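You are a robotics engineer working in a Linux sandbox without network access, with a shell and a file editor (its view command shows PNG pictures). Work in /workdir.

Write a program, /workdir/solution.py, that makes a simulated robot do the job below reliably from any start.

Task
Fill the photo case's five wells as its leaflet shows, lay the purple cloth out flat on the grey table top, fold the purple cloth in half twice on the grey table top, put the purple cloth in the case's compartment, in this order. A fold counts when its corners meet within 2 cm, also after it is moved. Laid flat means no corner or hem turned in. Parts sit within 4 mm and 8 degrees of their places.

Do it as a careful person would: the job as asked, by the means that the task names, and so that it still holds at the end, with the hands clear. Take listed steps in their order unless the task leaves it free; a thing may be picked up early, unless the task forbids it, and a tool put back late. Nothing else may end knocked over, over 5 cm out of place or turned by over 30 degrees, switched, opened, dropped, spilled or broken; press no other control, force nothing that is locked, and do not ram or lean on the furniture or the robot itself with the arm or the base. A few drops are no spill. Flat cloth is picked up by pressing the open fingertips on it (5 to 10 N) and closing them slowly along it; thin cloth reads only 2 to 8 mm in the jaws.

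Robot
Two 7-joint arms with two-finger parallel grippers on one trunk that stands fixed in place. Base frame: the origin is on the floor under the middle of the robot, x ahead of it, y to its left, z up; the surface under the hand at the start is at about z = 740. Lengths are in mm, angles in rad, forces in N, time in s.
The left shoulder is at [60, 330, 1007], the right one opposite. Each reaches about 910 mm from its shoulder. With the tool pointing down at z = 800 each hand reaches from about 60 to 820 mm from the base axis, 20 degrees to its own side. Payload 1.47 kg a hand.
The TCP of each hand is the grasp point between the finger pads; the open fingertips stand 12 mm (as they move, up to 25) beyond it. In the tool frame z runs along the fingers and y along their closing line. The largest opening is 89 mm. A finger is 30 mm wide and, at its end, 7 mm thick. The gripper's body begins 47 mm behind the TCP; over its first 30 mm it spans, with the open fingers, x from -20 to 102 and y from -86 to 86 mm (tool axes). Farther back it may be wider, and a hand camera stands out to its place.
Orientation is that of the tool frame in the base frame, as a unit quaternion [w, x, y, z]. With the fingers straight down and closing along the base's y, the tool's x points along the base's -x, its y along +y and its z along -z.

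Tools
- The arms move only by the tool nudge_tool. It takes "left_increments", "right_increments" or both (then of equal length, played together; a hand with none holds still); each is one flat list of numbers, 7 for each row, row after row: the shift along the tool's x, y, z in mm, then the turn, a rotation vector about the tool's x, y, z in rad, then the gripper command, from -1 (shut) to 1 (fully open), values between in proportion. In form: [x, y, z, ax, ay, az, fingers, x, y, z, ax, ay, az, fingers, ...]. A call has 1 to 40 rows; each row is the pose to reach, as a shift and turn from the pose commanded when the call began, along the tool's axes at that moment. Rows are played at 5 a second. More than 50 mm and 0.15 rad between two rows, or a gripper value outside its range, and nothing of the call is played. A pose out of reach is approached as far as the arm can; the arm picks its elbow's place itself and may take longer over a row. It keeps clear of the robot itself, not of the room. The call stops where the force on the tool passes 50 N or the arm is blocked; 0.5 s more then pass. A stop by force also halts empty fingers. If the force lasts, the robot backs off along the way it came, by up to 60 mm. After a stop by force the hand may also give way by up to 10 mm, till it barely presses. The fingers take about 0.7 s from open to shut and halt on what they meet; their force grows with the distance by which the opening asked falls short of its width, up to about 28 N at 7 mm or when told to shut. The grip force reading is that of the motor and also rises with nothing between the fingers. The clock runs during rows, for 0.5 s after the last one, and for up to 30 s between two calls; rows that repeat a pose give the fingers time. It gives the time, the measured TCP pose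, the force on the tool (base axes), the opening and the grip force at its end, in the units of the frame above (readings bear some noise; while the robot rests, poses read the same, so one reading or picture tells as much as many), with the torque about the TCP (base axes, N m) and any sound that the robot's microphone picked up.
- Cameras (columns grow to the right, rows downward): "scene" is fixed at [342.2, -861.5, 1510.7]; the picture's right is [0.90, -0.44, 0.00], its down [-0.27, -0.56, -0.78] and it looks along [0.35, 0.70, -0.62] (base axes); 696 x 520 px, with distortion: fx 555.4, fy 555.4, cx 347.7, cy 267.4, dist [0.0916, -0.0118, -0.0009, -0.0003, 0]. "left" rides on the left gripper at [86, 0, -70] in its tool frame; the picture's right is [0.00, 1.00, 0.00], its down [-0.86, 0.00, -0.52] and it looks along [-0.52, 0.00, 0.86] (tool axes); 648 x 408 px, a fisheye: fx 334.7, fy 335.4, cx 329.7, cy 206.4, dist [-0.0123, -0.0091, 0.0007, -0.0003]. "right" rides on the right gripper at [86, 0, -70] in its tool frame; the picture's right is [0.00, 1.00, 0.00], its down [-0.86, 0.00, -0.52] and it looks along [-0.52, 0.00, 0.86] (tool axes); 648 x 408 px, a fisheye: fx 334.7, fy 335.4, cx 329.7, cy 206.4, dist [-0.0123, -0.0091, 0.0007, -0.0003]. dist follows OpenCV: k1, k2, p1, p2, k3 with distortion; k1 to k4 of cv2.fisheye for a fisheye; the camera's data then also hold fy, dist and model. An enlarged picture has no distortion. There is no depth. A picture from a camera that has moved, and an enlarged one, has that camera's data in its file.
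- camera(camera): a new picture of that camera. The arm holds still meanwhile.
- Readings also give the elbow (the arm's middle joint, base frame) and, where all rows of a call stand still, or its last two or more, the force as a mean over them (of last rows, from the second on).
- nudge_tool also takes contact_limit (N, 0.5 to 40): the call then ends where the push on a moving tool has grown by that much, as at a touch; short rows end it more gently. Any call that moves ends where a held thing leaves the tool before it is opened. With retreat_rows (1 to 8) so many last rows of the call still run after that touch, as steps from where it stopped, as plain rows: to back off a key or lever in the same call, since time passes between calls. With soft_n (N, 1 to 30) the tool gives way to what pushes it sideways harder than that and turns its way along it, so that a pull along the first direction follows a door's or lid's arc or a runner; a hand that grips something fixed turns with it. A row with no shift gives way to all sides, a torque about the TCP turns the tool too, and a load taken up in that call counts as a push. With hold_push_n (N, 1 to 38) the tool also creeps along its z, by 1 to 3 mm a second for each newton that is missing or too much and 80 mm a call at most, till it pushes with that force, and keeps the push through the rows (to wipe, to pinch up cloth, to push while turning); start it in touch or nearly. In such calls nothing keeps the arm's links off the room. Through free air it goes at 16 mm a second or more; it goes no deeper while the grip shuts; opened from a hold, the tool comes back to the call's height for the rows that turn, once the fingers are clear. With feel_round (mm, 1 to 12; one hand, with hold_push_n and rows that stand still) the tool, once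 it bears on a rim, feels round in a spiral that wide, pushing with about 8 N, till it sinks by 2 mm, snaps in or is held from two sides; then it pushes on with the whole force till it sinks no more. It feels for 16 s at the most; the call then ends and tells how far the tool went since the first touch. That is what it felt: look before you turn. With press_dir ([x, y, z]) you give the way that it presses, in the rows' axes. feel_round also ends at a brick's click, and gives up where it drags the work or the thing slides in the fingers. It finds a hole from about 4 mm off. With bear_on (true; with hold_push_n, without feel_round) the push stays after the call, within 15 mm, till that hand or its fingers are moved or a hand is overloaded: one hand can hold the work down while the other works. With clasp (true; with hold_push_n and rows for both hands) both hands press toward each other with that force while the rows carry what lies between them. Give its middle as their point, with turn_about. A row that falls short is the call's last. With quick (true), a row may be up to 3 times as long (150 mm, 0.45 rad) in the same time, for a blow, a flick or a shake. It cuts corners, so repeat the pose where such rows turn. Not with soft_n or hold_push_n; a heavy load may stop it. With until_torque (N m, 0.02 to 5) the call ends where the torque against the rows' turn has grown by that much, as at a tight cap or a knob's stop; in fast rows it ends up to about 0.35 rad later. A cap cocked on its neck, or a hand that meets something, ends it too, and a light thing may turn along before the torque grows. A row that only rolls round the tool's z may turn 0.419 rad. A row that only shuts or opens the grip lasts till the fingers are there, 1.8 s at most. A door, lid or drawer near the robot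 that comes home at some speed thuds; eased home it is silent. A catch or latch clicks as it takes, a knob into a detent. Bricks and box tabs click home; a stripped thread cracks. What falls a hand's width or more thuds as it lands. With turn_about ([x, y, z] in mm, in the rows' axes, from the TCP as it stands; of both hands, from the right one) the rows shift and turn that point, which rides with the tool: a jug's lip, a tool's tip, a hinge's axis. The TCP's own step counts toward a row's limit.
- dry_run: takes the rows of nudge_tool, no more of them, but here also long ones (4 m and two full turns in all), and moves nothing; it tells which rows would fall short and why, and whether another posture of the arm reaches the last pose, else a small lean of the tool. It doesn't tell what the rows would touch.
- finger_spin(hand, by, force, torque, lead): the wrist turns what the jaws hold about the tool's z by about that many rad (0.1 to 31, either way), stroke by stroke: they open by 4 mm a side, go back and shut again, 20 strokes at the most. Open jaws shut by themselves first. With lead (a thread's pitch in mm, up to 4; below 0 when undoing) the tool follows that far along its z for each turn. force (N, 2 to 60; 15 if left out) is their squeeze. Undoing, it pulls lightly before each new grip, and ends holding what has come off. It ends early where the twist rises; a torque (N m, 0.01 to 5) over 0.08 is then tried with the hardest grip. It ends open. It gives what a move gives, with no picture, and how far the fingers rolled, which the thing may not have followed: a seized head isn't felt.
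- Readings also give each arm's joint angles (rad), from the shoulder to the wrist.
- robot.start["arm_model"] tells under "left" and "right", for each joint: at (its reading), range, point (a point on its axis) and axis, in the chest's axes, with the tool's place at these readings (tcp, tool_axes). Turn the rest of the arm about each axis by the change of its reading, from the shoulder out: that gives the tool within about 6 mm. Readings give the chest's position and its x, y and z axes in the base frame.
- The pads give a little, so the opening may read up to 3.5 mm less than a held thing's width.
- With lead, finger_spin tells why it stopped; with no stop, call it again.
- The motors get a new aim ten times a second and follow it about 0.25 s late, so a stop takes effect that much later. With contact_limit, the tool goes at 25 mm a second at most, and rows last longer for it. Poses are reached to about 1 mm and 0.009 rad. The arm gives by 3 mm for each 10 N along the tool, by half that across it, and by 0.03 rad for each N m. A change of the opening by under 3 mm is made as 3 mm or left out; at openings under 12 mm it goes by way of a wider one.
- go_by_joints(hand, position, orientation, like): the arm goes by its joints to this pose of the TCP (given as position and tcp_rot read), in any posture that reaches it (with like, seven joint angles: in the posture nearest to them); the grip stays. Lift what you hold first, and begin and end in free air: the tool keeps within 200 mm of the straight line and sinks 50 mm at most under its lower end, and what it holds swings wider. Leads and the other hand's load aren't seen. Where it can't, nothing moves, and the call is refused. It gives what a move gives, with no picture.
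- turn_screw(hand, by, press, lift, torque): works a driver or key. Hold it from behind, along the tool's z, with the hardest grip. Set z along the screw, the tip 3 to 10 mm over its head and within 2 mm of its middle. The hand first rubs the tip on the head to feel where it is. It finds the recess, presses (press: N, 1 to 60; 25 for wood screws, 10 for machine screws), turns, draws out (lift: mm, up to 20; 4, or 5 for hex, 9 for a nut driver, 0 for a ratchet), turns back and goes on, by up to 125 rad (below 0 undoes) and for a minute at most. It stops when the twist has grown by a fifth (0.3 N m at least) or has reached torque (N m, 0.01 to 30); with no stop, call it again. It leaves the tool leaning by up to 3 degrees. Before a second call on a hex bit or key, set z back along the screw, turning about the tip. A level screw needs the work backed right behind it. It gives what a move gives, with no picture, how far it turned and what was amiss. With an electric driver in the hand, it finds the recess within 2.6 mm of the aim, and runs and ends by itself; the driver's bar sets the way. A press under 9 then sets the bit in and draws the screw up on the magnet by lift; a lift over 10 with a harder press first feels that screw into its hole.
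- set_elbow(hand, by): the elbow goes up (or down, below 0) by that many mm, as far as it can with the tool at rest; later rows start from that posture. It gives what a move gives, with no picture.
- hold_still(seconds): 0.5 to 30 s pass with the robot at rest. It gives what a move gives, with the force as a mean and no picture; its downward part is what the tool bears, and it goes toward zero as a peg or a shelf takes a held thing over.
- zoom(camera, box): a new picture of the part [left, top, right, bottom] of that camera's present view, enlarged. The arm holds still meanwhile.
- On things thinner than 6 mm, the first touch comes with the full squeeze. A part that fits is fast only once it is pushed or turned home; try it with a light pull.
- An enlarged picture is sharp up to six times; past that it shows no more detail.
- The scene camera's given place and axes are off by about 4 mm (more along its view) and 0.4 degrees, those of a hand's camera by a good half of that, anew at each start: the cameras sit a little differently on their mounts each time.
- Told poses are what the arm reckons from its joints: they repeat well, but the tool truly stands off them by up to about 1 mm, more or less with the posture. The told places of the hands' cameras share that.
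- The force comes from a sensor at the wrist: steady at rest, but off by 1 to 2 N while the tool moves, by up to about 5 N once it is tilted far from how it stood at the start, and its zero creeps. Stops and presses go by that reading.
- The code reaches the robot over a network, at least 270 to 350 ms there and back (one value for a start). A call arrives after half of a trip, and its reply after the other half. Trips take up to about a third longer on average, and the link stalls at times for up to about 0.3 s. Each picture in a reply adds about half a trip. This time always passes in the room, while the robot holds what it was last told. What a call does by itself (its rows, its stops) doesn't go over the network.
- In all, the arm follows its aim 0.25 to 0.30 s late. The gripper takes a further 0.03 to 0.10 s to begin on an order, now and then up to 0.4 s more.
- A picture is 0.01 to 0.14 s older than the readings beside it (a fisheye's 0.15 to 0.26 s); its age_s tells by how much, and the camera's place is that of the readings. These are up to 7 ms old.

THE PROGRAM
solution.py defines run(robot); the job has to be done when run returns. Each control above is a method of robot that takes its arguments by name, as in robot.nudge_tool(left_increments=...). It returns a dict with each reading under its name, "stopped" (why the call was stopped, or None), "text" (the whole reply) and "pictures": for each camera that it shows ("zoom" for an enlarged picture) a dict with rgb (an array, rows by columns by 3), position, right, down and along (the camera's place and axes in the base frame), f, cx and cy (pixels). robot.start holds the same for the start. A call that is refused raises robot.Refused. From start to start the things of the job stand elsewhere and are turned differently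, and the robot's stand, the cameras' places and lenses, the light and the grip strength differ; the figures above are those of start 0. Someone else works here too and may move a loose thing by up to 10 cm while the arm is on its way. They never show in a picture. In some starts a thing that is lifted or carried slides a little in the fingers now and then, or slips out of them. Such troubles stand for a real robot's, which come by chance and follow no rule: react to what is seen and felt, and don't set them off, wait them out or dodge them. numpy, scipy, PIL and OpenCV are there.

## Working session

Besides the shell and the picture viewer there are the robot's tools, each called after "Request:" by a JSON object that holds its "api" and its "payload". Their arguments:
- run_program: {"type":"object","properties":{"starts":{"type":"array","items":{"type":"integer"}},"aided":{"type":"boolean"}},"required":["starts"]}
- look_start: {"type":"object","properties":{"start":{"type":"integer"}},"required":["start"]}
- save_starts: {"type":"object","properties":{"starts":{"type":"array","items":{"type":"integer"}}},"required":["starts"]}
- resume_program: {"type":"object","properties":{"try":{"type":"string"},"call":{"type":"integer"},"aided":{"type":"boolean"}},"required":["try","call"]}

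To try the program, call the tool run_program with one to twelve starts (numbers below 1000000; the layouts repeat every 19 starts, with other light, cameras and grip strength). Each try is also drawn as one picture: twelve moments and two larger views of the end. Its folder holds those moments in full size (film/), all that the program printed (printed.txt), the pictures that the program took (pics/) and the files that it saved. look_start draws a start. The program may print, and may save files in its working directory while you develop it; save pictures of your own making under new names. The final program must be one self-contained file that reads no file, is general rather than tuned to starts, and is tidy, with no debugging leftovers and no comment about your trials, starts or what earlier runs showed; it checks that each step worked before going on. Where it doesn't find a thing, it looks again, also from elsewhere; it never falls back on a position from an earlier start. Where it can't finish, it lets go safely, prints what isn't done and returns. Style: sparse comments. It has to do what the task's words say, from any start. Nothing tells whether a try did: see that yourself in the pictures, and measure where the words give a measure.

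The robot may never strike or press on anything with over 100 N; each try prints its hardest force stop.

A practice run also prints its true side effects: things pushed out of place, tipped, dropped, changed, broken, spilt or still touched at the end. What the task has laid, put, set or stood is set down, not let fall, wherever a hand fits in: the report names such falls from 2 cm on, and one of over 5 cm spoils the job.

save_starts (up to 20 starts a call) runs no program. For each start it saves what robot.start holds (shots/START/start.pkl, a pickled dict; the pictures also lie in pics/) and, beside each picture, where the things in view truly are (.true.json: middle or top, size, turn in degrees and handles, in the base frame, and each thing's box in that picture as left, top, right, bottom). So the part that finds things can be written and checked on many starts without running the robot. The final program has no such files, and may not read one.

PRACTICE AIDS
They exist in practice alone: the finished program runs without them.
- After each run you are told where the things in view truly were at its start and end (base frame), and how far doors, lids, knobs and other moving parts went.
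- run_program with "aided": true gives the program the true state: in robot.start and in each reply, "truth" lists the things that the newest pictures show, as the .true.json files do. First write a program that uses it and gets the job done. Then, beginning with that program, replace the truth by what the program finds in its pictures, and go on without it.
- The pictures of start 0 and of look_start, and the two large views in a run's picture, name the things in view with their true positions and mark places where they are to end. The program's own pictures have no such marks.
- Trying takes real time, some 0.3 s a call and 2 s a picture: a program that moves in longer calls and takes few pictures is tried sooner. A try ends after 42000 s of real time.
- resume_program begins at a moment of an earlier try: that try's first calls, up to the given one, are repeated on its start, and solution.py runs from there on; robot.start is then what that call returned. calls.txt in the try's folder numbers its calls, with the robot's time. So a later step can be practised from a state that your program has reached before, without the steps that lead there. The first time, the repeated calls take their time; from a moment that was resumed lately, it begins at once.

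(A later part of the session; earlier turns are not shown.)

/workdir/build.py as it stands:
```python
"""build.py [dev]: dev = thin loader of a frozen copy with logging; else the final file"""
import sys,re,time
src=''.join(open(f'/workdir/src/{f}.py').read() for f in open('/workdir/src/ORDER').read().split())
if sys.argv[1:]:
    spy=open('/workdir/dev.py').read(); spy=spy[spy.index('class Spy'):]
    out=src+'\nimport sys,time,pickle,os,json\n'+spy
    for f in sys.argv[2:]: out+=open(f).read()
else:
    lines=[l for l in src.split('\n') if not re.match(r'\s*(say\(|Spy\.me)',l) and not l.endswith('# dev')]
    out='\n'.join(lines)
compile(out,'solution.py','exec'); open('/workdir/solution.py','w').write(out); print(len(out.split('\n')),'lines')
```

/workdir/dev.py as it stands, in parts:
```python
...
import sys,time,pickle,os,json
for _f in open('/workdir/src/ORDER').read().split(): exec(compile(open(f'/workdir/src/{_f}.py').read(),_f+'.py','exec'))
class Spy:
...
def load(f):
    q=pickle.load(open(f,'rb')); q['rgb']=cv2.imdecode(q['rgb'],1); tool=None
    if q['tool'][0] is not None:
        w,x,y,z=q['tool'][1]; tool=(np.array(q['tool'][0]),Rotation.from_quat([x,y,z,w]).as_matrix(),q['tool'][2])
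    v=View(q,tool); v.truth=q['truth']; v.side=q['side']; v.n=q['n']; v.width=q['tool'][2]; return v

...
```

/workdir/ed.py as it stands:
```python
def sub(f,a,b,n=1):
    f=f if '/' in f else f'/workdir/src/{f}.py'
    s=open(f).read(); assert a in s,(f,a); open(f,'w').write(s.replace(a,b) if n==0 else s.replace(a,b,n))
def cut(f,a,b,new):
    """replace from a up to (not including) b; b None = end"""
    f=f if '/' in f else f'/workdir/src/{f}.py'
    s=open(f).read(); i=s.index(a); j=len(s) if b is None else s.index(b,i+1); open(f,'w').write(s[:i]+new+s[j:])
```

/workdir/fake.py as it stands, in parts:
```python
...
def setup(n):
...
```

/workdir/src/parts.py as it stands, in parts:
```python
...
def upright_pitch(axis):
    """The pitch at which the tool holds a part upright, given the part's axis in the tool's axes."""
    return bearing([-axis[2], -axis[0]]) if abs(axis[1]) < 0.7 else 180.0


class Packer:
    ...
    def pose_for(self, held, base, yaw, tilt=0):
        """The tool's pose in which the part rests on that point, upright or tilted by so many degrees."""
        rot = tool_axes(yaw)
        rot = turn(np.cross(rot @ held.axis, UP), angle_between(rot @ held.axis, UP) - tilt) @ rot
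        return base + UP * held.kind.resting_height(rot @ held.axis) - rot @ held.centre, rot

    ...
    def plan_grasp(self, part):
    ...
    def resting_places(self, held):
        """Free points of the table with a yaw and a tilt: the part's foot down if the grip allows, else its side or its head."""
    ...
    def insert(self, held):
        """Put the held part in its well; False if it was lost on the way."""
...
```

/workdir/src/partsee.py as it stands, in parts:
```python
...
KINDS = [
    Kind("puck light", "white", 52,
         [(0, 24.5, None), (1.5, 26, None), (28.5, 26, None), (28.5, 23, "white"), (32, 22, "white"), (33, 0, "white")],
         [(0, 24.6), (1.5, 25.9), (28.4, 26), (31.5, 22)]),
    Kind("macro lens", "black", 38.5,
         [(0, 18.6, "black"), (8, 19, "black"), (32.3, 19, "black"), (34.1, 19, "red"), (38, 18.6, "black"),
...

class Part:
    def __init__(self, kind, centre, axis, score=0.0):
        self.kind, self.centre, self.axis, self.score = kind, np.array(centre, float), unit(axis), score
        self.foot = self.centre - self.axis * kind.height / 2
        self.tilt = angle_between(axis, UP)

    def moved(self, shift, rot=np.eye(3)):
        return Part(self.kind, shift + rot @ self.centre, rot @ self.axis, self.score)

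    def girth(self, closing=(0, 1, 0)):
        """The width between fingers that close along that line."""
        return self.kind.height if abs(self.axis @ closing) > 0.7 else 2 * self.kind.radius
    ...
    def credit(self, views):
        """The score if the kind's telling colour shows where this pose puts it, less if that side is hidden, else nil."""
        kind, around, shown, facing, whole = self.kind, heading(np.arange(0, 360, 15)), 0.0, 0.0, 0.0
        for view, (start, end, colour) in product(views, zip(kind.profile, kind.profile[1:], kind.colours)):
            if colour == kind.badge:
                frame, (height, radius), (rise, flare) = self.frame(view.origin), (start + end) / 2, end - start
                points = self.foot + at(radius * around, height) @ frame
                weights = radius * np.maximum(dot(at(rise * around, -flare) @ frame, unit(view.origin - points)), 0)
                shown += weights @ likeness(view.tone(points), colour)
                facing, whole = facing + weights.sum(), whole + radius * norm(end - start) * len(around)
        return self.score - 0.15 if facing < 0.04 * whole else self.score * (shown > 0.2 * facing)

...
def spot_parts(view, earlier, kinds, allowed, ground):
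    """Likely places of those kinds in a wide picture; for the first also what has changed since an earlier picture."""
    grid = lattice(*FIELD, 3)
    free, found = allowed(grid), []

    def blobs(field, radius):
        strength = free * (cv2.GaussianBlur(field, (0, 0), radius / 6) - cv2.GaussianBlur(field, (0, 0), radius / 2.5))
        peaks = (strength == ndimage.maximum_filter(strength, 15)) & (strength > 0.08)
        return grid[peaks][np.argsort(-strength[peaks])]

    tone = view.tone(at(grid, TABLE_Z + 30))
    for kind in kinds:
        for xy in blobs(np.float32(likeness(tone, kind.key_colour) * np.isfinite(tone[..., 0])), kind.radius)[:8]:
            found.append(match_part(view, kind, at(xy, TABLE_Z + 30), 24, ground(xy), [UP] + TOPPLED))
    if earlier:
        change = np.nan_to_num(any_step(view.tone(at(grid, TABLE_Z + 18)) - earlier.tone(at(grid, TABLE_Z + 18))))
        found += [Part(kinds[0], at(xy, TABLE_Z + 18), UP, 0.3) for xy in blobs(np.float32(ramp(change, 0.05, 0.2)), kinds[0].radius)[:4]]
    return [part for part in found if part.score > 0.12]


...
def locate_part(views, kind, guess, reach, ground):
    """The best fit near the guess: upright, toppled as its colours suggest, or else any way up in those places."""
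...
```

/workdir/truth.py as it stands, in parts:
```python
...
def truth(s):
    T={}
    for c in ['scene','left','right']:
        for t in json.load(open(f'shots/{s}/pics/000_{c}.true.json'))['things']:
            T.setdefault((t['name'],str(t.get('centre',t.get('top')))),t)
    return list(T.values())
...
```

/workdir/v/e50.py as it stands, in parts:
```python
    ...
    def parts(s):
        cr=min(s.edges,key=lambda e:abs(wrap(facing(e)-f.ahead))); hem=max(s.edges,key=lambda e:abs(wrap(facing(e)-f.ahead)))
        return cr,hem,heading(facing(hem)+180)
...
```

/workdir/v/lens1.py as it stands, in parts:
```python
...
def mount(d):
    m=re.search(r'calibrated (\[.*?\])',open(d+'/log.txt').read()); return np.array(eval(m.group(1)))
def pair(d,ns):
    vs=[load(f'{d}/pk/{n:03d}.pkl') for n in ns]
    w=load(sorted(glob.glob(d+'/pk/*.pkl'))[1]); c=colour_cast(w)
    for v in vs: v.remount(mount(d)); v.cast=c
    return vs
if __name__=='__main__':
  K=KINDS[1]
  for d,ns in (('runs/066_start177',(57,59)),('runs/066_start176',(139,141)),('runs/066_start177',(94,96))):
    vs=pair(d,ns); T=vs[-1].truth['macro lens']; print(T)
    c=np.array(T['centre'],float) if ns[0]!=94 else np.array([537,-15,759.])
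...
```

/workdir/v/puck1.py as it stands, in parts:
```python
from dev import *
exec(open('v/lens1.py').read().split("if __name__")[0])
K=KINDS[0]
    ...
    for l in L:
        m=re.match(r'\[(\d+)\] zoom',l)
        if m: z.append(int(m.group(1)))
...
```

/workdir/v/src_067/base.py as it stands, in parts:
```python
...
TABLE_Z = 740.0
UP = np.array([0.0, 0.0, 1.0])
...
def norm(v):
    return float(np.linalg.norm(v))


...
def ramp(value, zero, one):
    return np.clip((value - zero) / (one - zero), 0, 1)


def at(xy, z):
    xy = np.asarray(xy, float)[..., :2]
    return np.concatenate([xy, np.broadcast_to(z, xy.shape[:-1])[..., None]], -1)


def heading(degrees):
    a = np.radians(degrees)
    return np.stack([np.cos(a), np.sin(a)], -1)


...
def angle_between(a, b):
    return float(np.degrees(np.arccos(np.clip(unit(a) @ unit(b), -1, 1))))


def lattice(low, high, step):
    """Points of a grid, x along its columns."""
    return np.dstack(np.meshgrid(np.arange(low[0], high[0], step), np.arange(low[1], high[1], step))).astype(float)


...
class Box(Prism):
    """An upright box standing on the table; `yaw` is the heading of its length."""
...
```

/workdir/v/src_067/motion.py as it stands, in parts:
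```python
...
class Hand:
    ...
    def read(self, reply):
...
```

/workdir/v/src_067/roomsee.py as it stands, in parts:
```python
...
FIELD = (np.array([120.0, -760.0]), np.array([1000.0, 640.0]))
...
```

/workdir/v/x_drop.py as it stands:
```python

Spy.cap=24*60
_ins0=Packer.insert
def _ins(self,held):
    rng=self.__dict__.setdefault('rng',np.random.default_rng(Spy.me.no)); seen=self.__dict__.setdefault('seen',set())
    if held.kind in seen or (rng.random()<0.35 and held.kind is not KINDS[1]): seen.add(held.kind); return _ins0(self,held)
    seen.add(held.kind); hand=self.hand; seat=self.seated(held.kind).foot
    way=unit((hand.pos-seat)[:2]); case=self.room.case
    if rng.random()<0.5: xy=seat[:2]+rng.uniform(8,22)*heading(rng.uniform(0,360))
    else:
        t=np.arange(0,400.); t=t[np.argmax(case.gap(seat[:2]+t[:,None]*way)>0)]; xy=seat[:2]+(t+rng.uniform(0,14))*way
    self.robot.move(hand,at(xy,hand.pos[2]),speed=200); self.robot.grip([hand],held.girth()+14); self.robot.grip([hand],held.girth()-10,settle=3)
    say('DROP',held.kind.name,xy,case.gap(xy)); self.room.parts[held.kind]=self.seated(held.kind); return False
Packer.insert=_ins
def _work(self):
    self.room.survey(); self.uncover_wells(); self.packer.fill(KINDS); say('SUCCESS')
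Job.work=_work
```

```bash
cd /workdir && cat > v/p85.py <<'EOF'
import sys; sys.path.insert(0,'/workdir')
from ed import *
sub('partsee','facing < 0.04 * whole','facing < 0.01 * whole')
sub('partsee','''in a wide picture; for the first also what has changed since an earlier picture."""''','''in a wide picture. A toppled puck is bare metal, so it is also sought where an earlier picture differs."""''')
sub('partsee','    if earlier:\n','    if earlier and PUCK in kinds:\n')
sub('partsee','Part(kinds[0], at(xy, TABLE_Z + 18), UP, 0.3) for xy in blobs(np.float32(ramp(change, 0.05, 0.2)), kinds[0].radius)[:4]]','Part(PUCK, at(xy, TABLE_Z + 18), UP, 0.55) for xy in blobs(np.float32(ramp(change, 0.05, 0.2)), PUCK.radius)[:3]]')
sub('partsee',''']


class Part:''',''']
PUCK = KINDS[0]


class Part:''')
EOF
python3 v/p85.py; cat > v/chg.py <<'EOF'
from dev import *
exec(open('v/lens1.py').read().split("if __name__")[0])
for d in sorted(glob.glob('runs/06[0-9]*')):
    if not os.path.exists(d+'/log.txt'): continue
    L=open(d+'/log.txt').read().split('\n')
    ns=[int(re.match(r'\[(\d+)\]',L[i-1]).group(1)) for i,l in enumerate(L) if l.startswith('  spotted') and L[i-1].startswith('[')]
    ns=[n for n in ns if os.path.exists(f'{d}/pk/{n:03d}.pkl')]
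    if len(ns)<2: continue
    vs=pair(d,ns)
    for i,v in enumerate(vs):
        for e in vs[:i]:
            if norm(e.origin-v.origin)<10 and norm(e.axes-v.axes)<.1:
                grid=lattice(*FIELD,3)
                r=[p.centre[:2].round().tolist() for p in spot_parts(v,e,[PUCK],lambda g:(g[...,0]>230)&(g[...,0]<680)&(g[...,1]<100),lambda xy:740) if p.score==.55]
                moved=[(k,e.truth[k]['centre'][:2],t['centre'][:2]) for k,t in v.truth.items() if k in e.truth and 'centre' in t and norm(np.subtract(t['centre'],e.truth[k]['centre']))>8 and 'well' not in k]
                print(d[5:],e.n,v.n,r,moved); break
vs=pair('runs/067_start189',(63,65)); p=locate_part(vs,KINDS[1],np.array(vs[1].truth['macro lens']['centre'])*[1,1,0]+[5,5,771],30,752); print(p.centre,p.tilt,p.score,vs[1].truth['macro lens'])
EOF
timeout 500 ./py v/chg.py 2>&1 | cut -c1-330 | tail -40
```

```text
066_start176 17 79 [[333.0, -226.0], [294.0, -307.0], [279.0, -397.0]] [('puck light', [524.0, -384.0], [336.0, -227.0]), ('macro lens', [278.0, -398.0], [292.0, -307.0]), ('nylon spacer', [640.0, -530.0], [640.0, -560.0])]
066_start176 49 93 [[291.0, -313.0], [627.0, -595.0], [411.0, -502.0]] []
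066_start176 59 103 [[297.0, -313.0], [348.0, 56.0], [435.0, 62.0]] []
066_start176 69 113 [[336.0, -355.0], [327.0, -307.0], [678.0, -451.0]] [('nylon spacer', [640.0, -560.0], [640.0, -530.0])]
066_start176 17 123 [[333.0, -226.0], [291.0, -304.0], [279.0, -397.0]] [('puck light', [524.0, -384.0], [337.0, -227.0]), ('macro lens', [278.0, -398.0], [292.0, -305.0]), ('nylon spacer', [640.0, -530.0], [640.0, -560.0])]
066_start176 49 137 [[294.0, -466.0], [333.0, 56.0], [396.0, -349.0]] []
066_start176 49 147 [[300.0, -466.0], [402.0, -361.0], [642.0, -607.0]] []
066_start176 59 157 [[267.0, 35.0], [294.0, -316.0], [399.0, 53.0]] []
066_start176 69 167 [[345.0, -361.0], [294.0, -169.0], [513.0, -232.0]] [('nylon spacer', [640.0, -560.0], [640.0, -530.0])]
066_start176 17 177 [[279.0, -397.0], [333.0, -226.0], [294.0, -307.0]] [('puck light', [524.0, -384.0], [337.0, -226.0]), ('macro lens', [278.0, -398.0], [293.0, -305.0]), ('nylon spacer', [640.0, -530.0], [640.0, -560.0])]
066_start176 49 187 [[297.0, -298.0], [291.0, 44.0], [288.0, -160.0]] [('brass thumb nut', [640.0, -590.0], [640.0, -620.0])]
066_start176 59 197 [[303.0, -298.0], [354.0, 56.0], [267.0, 38.0]] []
066_start177 55 82 [[540.0, -16.0], [396.0, -163.0], [438.0, -43.0]] [('macro lens', [387.0, -162.0], [547.0, -7.0]), ('purple cloth', [400.0, 36.0], [399.0, 37.0])]
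066_start177 55 356 [[357.0, -226.0], [393.0, -436.0], [378.0, -154.0]] [('ball head', [394.0, -436.0], [437.0, -185.0]), ('putty pot', [505.0, -419.0], [366.0, -230.0]), ('lens spray', [450.0, -428.0], [422.0, -244.0]), ('purple cloth', [400.0, 36.0], [567.0, -197.0]), ('nylon spacer', [690.0, -610.0], [690.0, -580.0])]
066_start177 92 366 [[540.0, -16.0], [507.0, -415.0], [399.0, -433.0]] [('macro lens', [547.0, -7.0], [384.0, -164.0]), ('ball head', [394.0, -436.0], [437.0, -185.0]), ('putty pot', [505.0, -419.0], [366.0, -230.0]), ('lens spray', [450.0, -428.0], [422.0, -244.0]), ('purple cloth', [399.0, 37.0], [567.0, -197.0]), ('nylon spac
066_start177 16 386 [[354.0, -226.0], [423.0, -106.0], [381.0, -157.0]] [('puck light', [578.0, -427.0], [424.0, -103.0]), ('macro lens', [331.0, -426.0], [384.0, -164.0]), ('ball head', [394.0, -436.0], [437.0, -185.0]), ('putty pot', [505.0, -419.0], [366.0, -230.0]), ('lens spray', [450.0, -428.0], [422.0, -244.0]), ('purple 
066_start177 55 396 [[357.0, -226.0], [393.0, -436.0], [378.0, -154.0]] [('ball head', [394.0, -436.0], [437.0, -185.0]), ('putty pot', [505.0, -419.0], [366.0, -230.0]), ('lens spray', [450.0, -428.0], [422.0, -244.0]), ('purple cloth', [400.0, 36.0], [567.0, -197.0]), ('roller post', [765.0, -558.0], [765.0, -606.0]), ('brass 
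066_start177 92 406 [[540.0, -16.0], [399.0, -433.0], [507.0, -412.0]] [('macro lens', [547.0, -7.0], [384.0, -164.0]), ('ball head', [394.0, -436.0], [437.0, -185.0]), ('putty pot', [505.0, -419.0], [366.0, -230.0]), ('lens spray', [450.0, -428.0], [422.0, -244.0]), ('purple cloth', [399.0, 37.0], [567.0, -197.0]), ('brass thum
066_start180 17 43 [[294.0, -259.0], [516.0, -529.0], [615.0, -682.0]] [('puck light', [523.0, -525.0], [303.0, -263.0])]
066_start180 17 70 [[276.0, -508.0], [519.0, -529.0], [294.0, -253.0]] [('puck light', [523.0, -525.0], [303.0, -263.0]), ('macro lens', [279.0, -502.0], [296.0, -335.0])]
066_start180 120 129 [[372.0, -208.0], [636.0, -733.0], [465.0, -1.0]] []
066_start180 120 139 [[369.0, -205.0], [357.0, -325.0], [348.0, -469.0]] []
066_start182 16 62 [[360.0, -145.0], [366.0, -223.0], [327.0, -439.0]] [('puck light', [579.0, -443.0], [366.0, -152.0]), ('macro lens', [327.0, -437.0], [369.0, -224.0])]
066_start184 16 63 [[327.0, -94.0], [297.0, -166.0], [270.0, -379.0]] [('puck light', [522.0, -393.0], [334.0, -102.0]), ('macro lens', [273.0, -375.0], [303.0, -169.0]), ('nylon spacer', [640.0, -530.0], [640.0, -560.0])]
066_start186 18 64 [[552.0, -223.0], [597.0, -166.0], [282.0, -337.0]] [('puck light', [508.0, -393.0], [548.0, -225.0]), ('macro lens', [275.0, -355.0], [593.0, -168.0])]
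067_start188 55 135 [[489.0, -130.0], [390.0, -328.0], [372.0, -193.0]] [('macro lens', [366.0, -193.0], [426.0, -129.0]), ('ball head', [387.0, -325.0], [487.0, -133.0])]
067_start188 55 217 [[426.0, -127.0], [387.0, -334.0], [489.0, -121.0]] [('macro lens', [366.0, -193.0], [426.0, -129.0]), ('ball head', [387.0, -325.0], [486.0, -124.0]), ('putty pot', [442.0, -264.0], [386.0, 22.0]), ('purple cloth', [452.0, 97.0], [456.0, 97.0]), ('nylon spacer', [690.0, -480.0], [690.0, -510.0])]
067_start190 66 165 [[558.0, -391.0], [354.0, -493.0], [324.0, -220.0]] [('macro lens', [322.0, -219.0], [427.0, -147.0]), ('ball head', [435.0, -373.0], [487.0, -148.0]), ('putty pot', [562.0, -387.0], [466.0, -284.0]), ('nylon spacer', [740.0, -530.0], [740.0, -560.0])]
067_start190 66 229 [[327.0, -220.0], [432.0, -376.0], [426.0, -217.0]] [('macro lens', [322.0, -219.0], [427.0, -147.0]), ('ball head', [435.0, -373.0], [487.0, -148.0]), ('putty pot', [562.0, -387.0], [433.0, -217.0]), ('lens spray', [497.0, -365.0], [520.0, -287.0])]
067_start191 35 126 [[471.0, -199.0], [567.0, -424.0], [372.0, -520.0]] [('puck light', [557.0, -432.0], [475.0, -206.0]), ('macro lens', [376.0, -512.0], [399.0, -445.0])]
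067_start191 35 285 [[567.0, -427.0], [549.0, -532.0], [375.0, -514.0]] [('puck light', [557.0, -432.0], [475.0, -206.0]), ('macro lens', [376.0, -512.0], [440.0, -269.0]), ('ball head', [439.0, -518.0], [496.0, -285.0]), ('putty pot', [551.0, -530.0], [428.0, -338.0]), ('lens spray', [494.0, -524.0], [487.0, -399.0]), ('nylon s
067_start192 34 101 [[354.0, -205.0], [474.0, -334.0], [333.0, -478.0]] [('puck light', [472.0, -329.0], [362.0, -211.0]), ('nylon spacer', [690.0, -660.0], [690.0, -630.0])]
067_start192 34 117 [[474.0, -334.0], [354.0, -202.0], [324.0, -481.0]] [('puck light', [472.0, -329.0], [362.0, -211.0]), ('macro lens', [322.0, -484.0], [353.0, -587.0])]
067_start193 68 177 [[420.0, -184.0], [279.0, -205.0], [291.0, -406.0]] [('macro lens', [353.0, -271.0], [420.0, -184.0]), ('ball head', [282.0, -410.0], [280.0, -206.0]), ('nylon spacer', [640.0, -530.0], [640.0, -560.0])]
067_start195 55 188 [[405.0, -181.0], [498.0, -301.0], [408.0, -238.0]] [('macro lens', [416.0, -311.0], [408.0, -240.0]), ('ball head', [353.0, -347.0], [404.0, -181.0]), ('putty pot', [453.0, -371.0], [493.0, -305.0]), ('nylon spacer', [640.0, -560.0], [640.0, -530.0]), ('roller post', [715.0, -508.0], [715.0, -556.0])]
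067_start196 16 111 [[423.0, -106.0], [381.0, -160.0], [327.0, -430.0]] [('puck light', [578.0, -427.0], [426.0, -105.0]), ('macro lens', [331.0, -426.0], [384.0, -163.0])]
067_start196 155 165 [[315.0, -334.0], [246.0, -91.0], [402.0, -358.0]] [('putty pot', [396.0, -345.0], [315.0, -336.0]), ('brass thumb nut', [690.0, -670.0], [690.0, -640.0])]
067_start196 155 244 [[357.0, -229.0], [450.0, -424.0], [402.0, -343.0]] [('putty pot', [396.0, -345.0], [366.0, -231.0]), ('lens spray', [450.0, -428.0], [414.0, -341.0]), ('brass thumb nut', [690.0, -670.0], [690.0, -640.0])]
067_start198 35 91 [[375.0, -373.0], [675.0, -226.0], [522.0, -298.0]] [('puck light', [660.0, -307.0], [671.0, -234.0]), ('macro lens', [373.0, -375.0], [512.0, -315.0]), ('roller post', [815.0, -508.0], [815.0, -556.0])]
[ 428.34095061 -229.32746723  777.59558372] 59.6142615829959 0.5996534476839418 {'name': 'macro lens', 'centre': [428.0, -229.0, 777.0], 'size': [38.0, 38.0, 38.0], 'yaw': -83.0, 'tilt': 63, 'foot_top_z': [749.0, 805.0]}
```

```bash
cd /workdir && grep -E 'room|calibr' runs/067_start189/log.txt | head -3; grep -v '^\[' runs/067_start189/log.txt | tail -8 | cut -c1-200; cat > v/pg.py <<'EOF'
exec(open('fake.py').read().split("if __name__")[0])
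exec(open('v/lens1.py').read().split("if __name__")[0].replace('from dev import *',''))
def mk(n,d):
    b,room=setup(n%19); room.parts={}; T=load(sorted(glob.glob(d+'/pk/*.pkl'))[-1]).truth
    m=re.search(r'room (\[.*?\]) (\[.*?\]) (\S+)',open(d+'/log.txt').read()); room.case=Box(eval(m.group(2)),float(m.group(3)),336,216,766); room.table=Box(eval(m.group(1)),0,797,920)
    for k in KINDS:
        room.parts[k]=Part(k,T[k.name]['centre'],UP); room.wells[k]=np.array([-100.,0])
    room.heap=None
    return Packer(b,room),room
d='runs/067_start189'; P,room=mk(189,d)
vs=pair(d,(63,65)); p=locate_part(vs,KINDS[1],np.array([428,-229,771.]),30,752); print(p.axis)
t=time.time(); plan=P.plan_grasp(p); print(time.time()-t, plan and (plan[0],angle_between(plan[1][:,2],-UP),upright_pitch(plan[1].T@p.axis),plan[2:]))
d='runs/067_start193'; P,room=mk(193,d); K=KINDS[2]; del room.parts[K]
for xy in ([597,-260],[260,-203],[450,-400],[650,-400],[300,-400]):
  row=[]
  for a in range(0,360,45):
    p=Part(K,at(xy,754.5),at(heading(a),0)); t=time.time(); plan=P.plan_grasp(p)
    s=plan and f'{upright_pitch(plan[1].T@p.axis):.0f}/{plan[2]:.0f}'
    if plan:
        held=p.moved(-plan[1].T@plan[0],plan[1].T); r=next(P.resting_places(held),None); s+=f' >{r and r[2]} {time.time()-t:.0f}s'
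    row.append(s)
  print(xy,row)
for K in KINDS[:2]:
  for xy in ([597,-260],[260,-203],[650,-400]):
    room.parts.pop(K,0); p=Part(K,at(xy,740+K.height/2),-UP); t=time.time(); s=[]
    for i in range(4):
        plan=P.plan_grasp(p); held=p.moved(-plan[1].T@plan[0],plan[1].T); spot,yaw,tilt=next(P.resting_places(held)); s.append((round(upright_pitch(held.axis)),round(plan[2]),tilt))
        p=held.moved(*P.pose_for(held,spot,yaw,tilt))
        if tilt==0: break
    print(K.name,xy,s,round(time.time()-t))
EOF
timeout 560 ./py v/pg.py
```

```text
  room [745.5, -64.0] [556.4, -209.0] 9.5 [481.7, 50.3]
  calibrated [1.1, -0.2, 1.4, -3.3, 2.6, -4.1] 95.4
  seated? puck light [1.1, 0.3, 0.8] 0.5 71.1
  inspect macro lens [424.8, -425.5, 769.0] 0.2 80.3 [423.0, -425.0, 768.0]
  grasp [424.8, -425.5, 791.3] -180.0 0.0 20.6 56.5
  at grip [0.0, 0.3, -0.2] 81.3
DROP macro lens [440.0, -225.2] -47.4
  inspect macro lens [428.6, -229.3, 777.4] 60.5 59.0 [428.0, -229.0, 777.0]
STOPPED the macro lens cannot be gripped where it is
END 0 128.2
[-0.83819636 -0.13773092  0.52769031]
0.550060510635376 (array([ 417.88744889, -231.0637834 ,  799.39623567]), 0.0, 58.15046927568382, (11.661481838309442, 56.5))
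[597, -260] ['-79/15 >90 5s', '-79/17 >90 5s', '-57/12 >0 2s', '-68/14 >0 1s', '90/19 >90 4s', '-57/12 >0 1s', '-57/12 >0 2s', '-68/12 >0 1s']
[260, -203] ['-68/14 >0 1s', '-68/7 >0 1s', '-57/12 >0 1s', '-57/5 >0 1s', '-101/17 >90 4s', '101/17 >90 3s', '-46/3 >0 1s', '-57/12 >0 1s']
[450, -400] ['-57/8 >0 1s', '-57/12 >0 2s', '-57/9 >0 2s', '-57/12 >0 1s', '90/8 >90 4s', '79/17 >90 5s', '68/14 >90 5s', '90/19 >90 5s']
[650, -400] ['-101/8 >90 3s', '-101/15 >90 5s', '-57/12 >0 1s', '-57/12 >0 1s', '79/8 >90 4s', '79/17 >90 6s', '68/14 >90 6s', '101/17 >90 4s']
[300, -400] ['-68/7 >0 1s', '-68/14 >0 1s', '-101/17 >90 4s', '180/15 >90 5s', '90/8 >90 4s', '90/18 >90 4s', '79/14 >90 5s', '90/4 >90 4s']
puck light [597, -260] [(125, 15, 90), (-57, 23, 0)] 9
puck light [260, -203] [(-147, 12, 90), (-57, 14, 0)] 7
puck light [650, -400] [(-147, 18, 90), (-57, 14, 0)] 8
macro lens [597, -260] [(125, 13, 90), (-57, 17, 0)] 9
macro lens [260, -203] [(-147, 12, 90), (-68, 20, 0)] 7
macro lens [650, -400] [(-147, 15, 90), (-68, 20, 0)] 8
```

```bash
cd /workdir && cp -r src v/src_068 && sed -i 's/Spy.cap=24\*60/Spy.cap=30*60/' v/x_drop.py && python3 build.py dev v/x_drop.py
```

```text
2466 lines
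```

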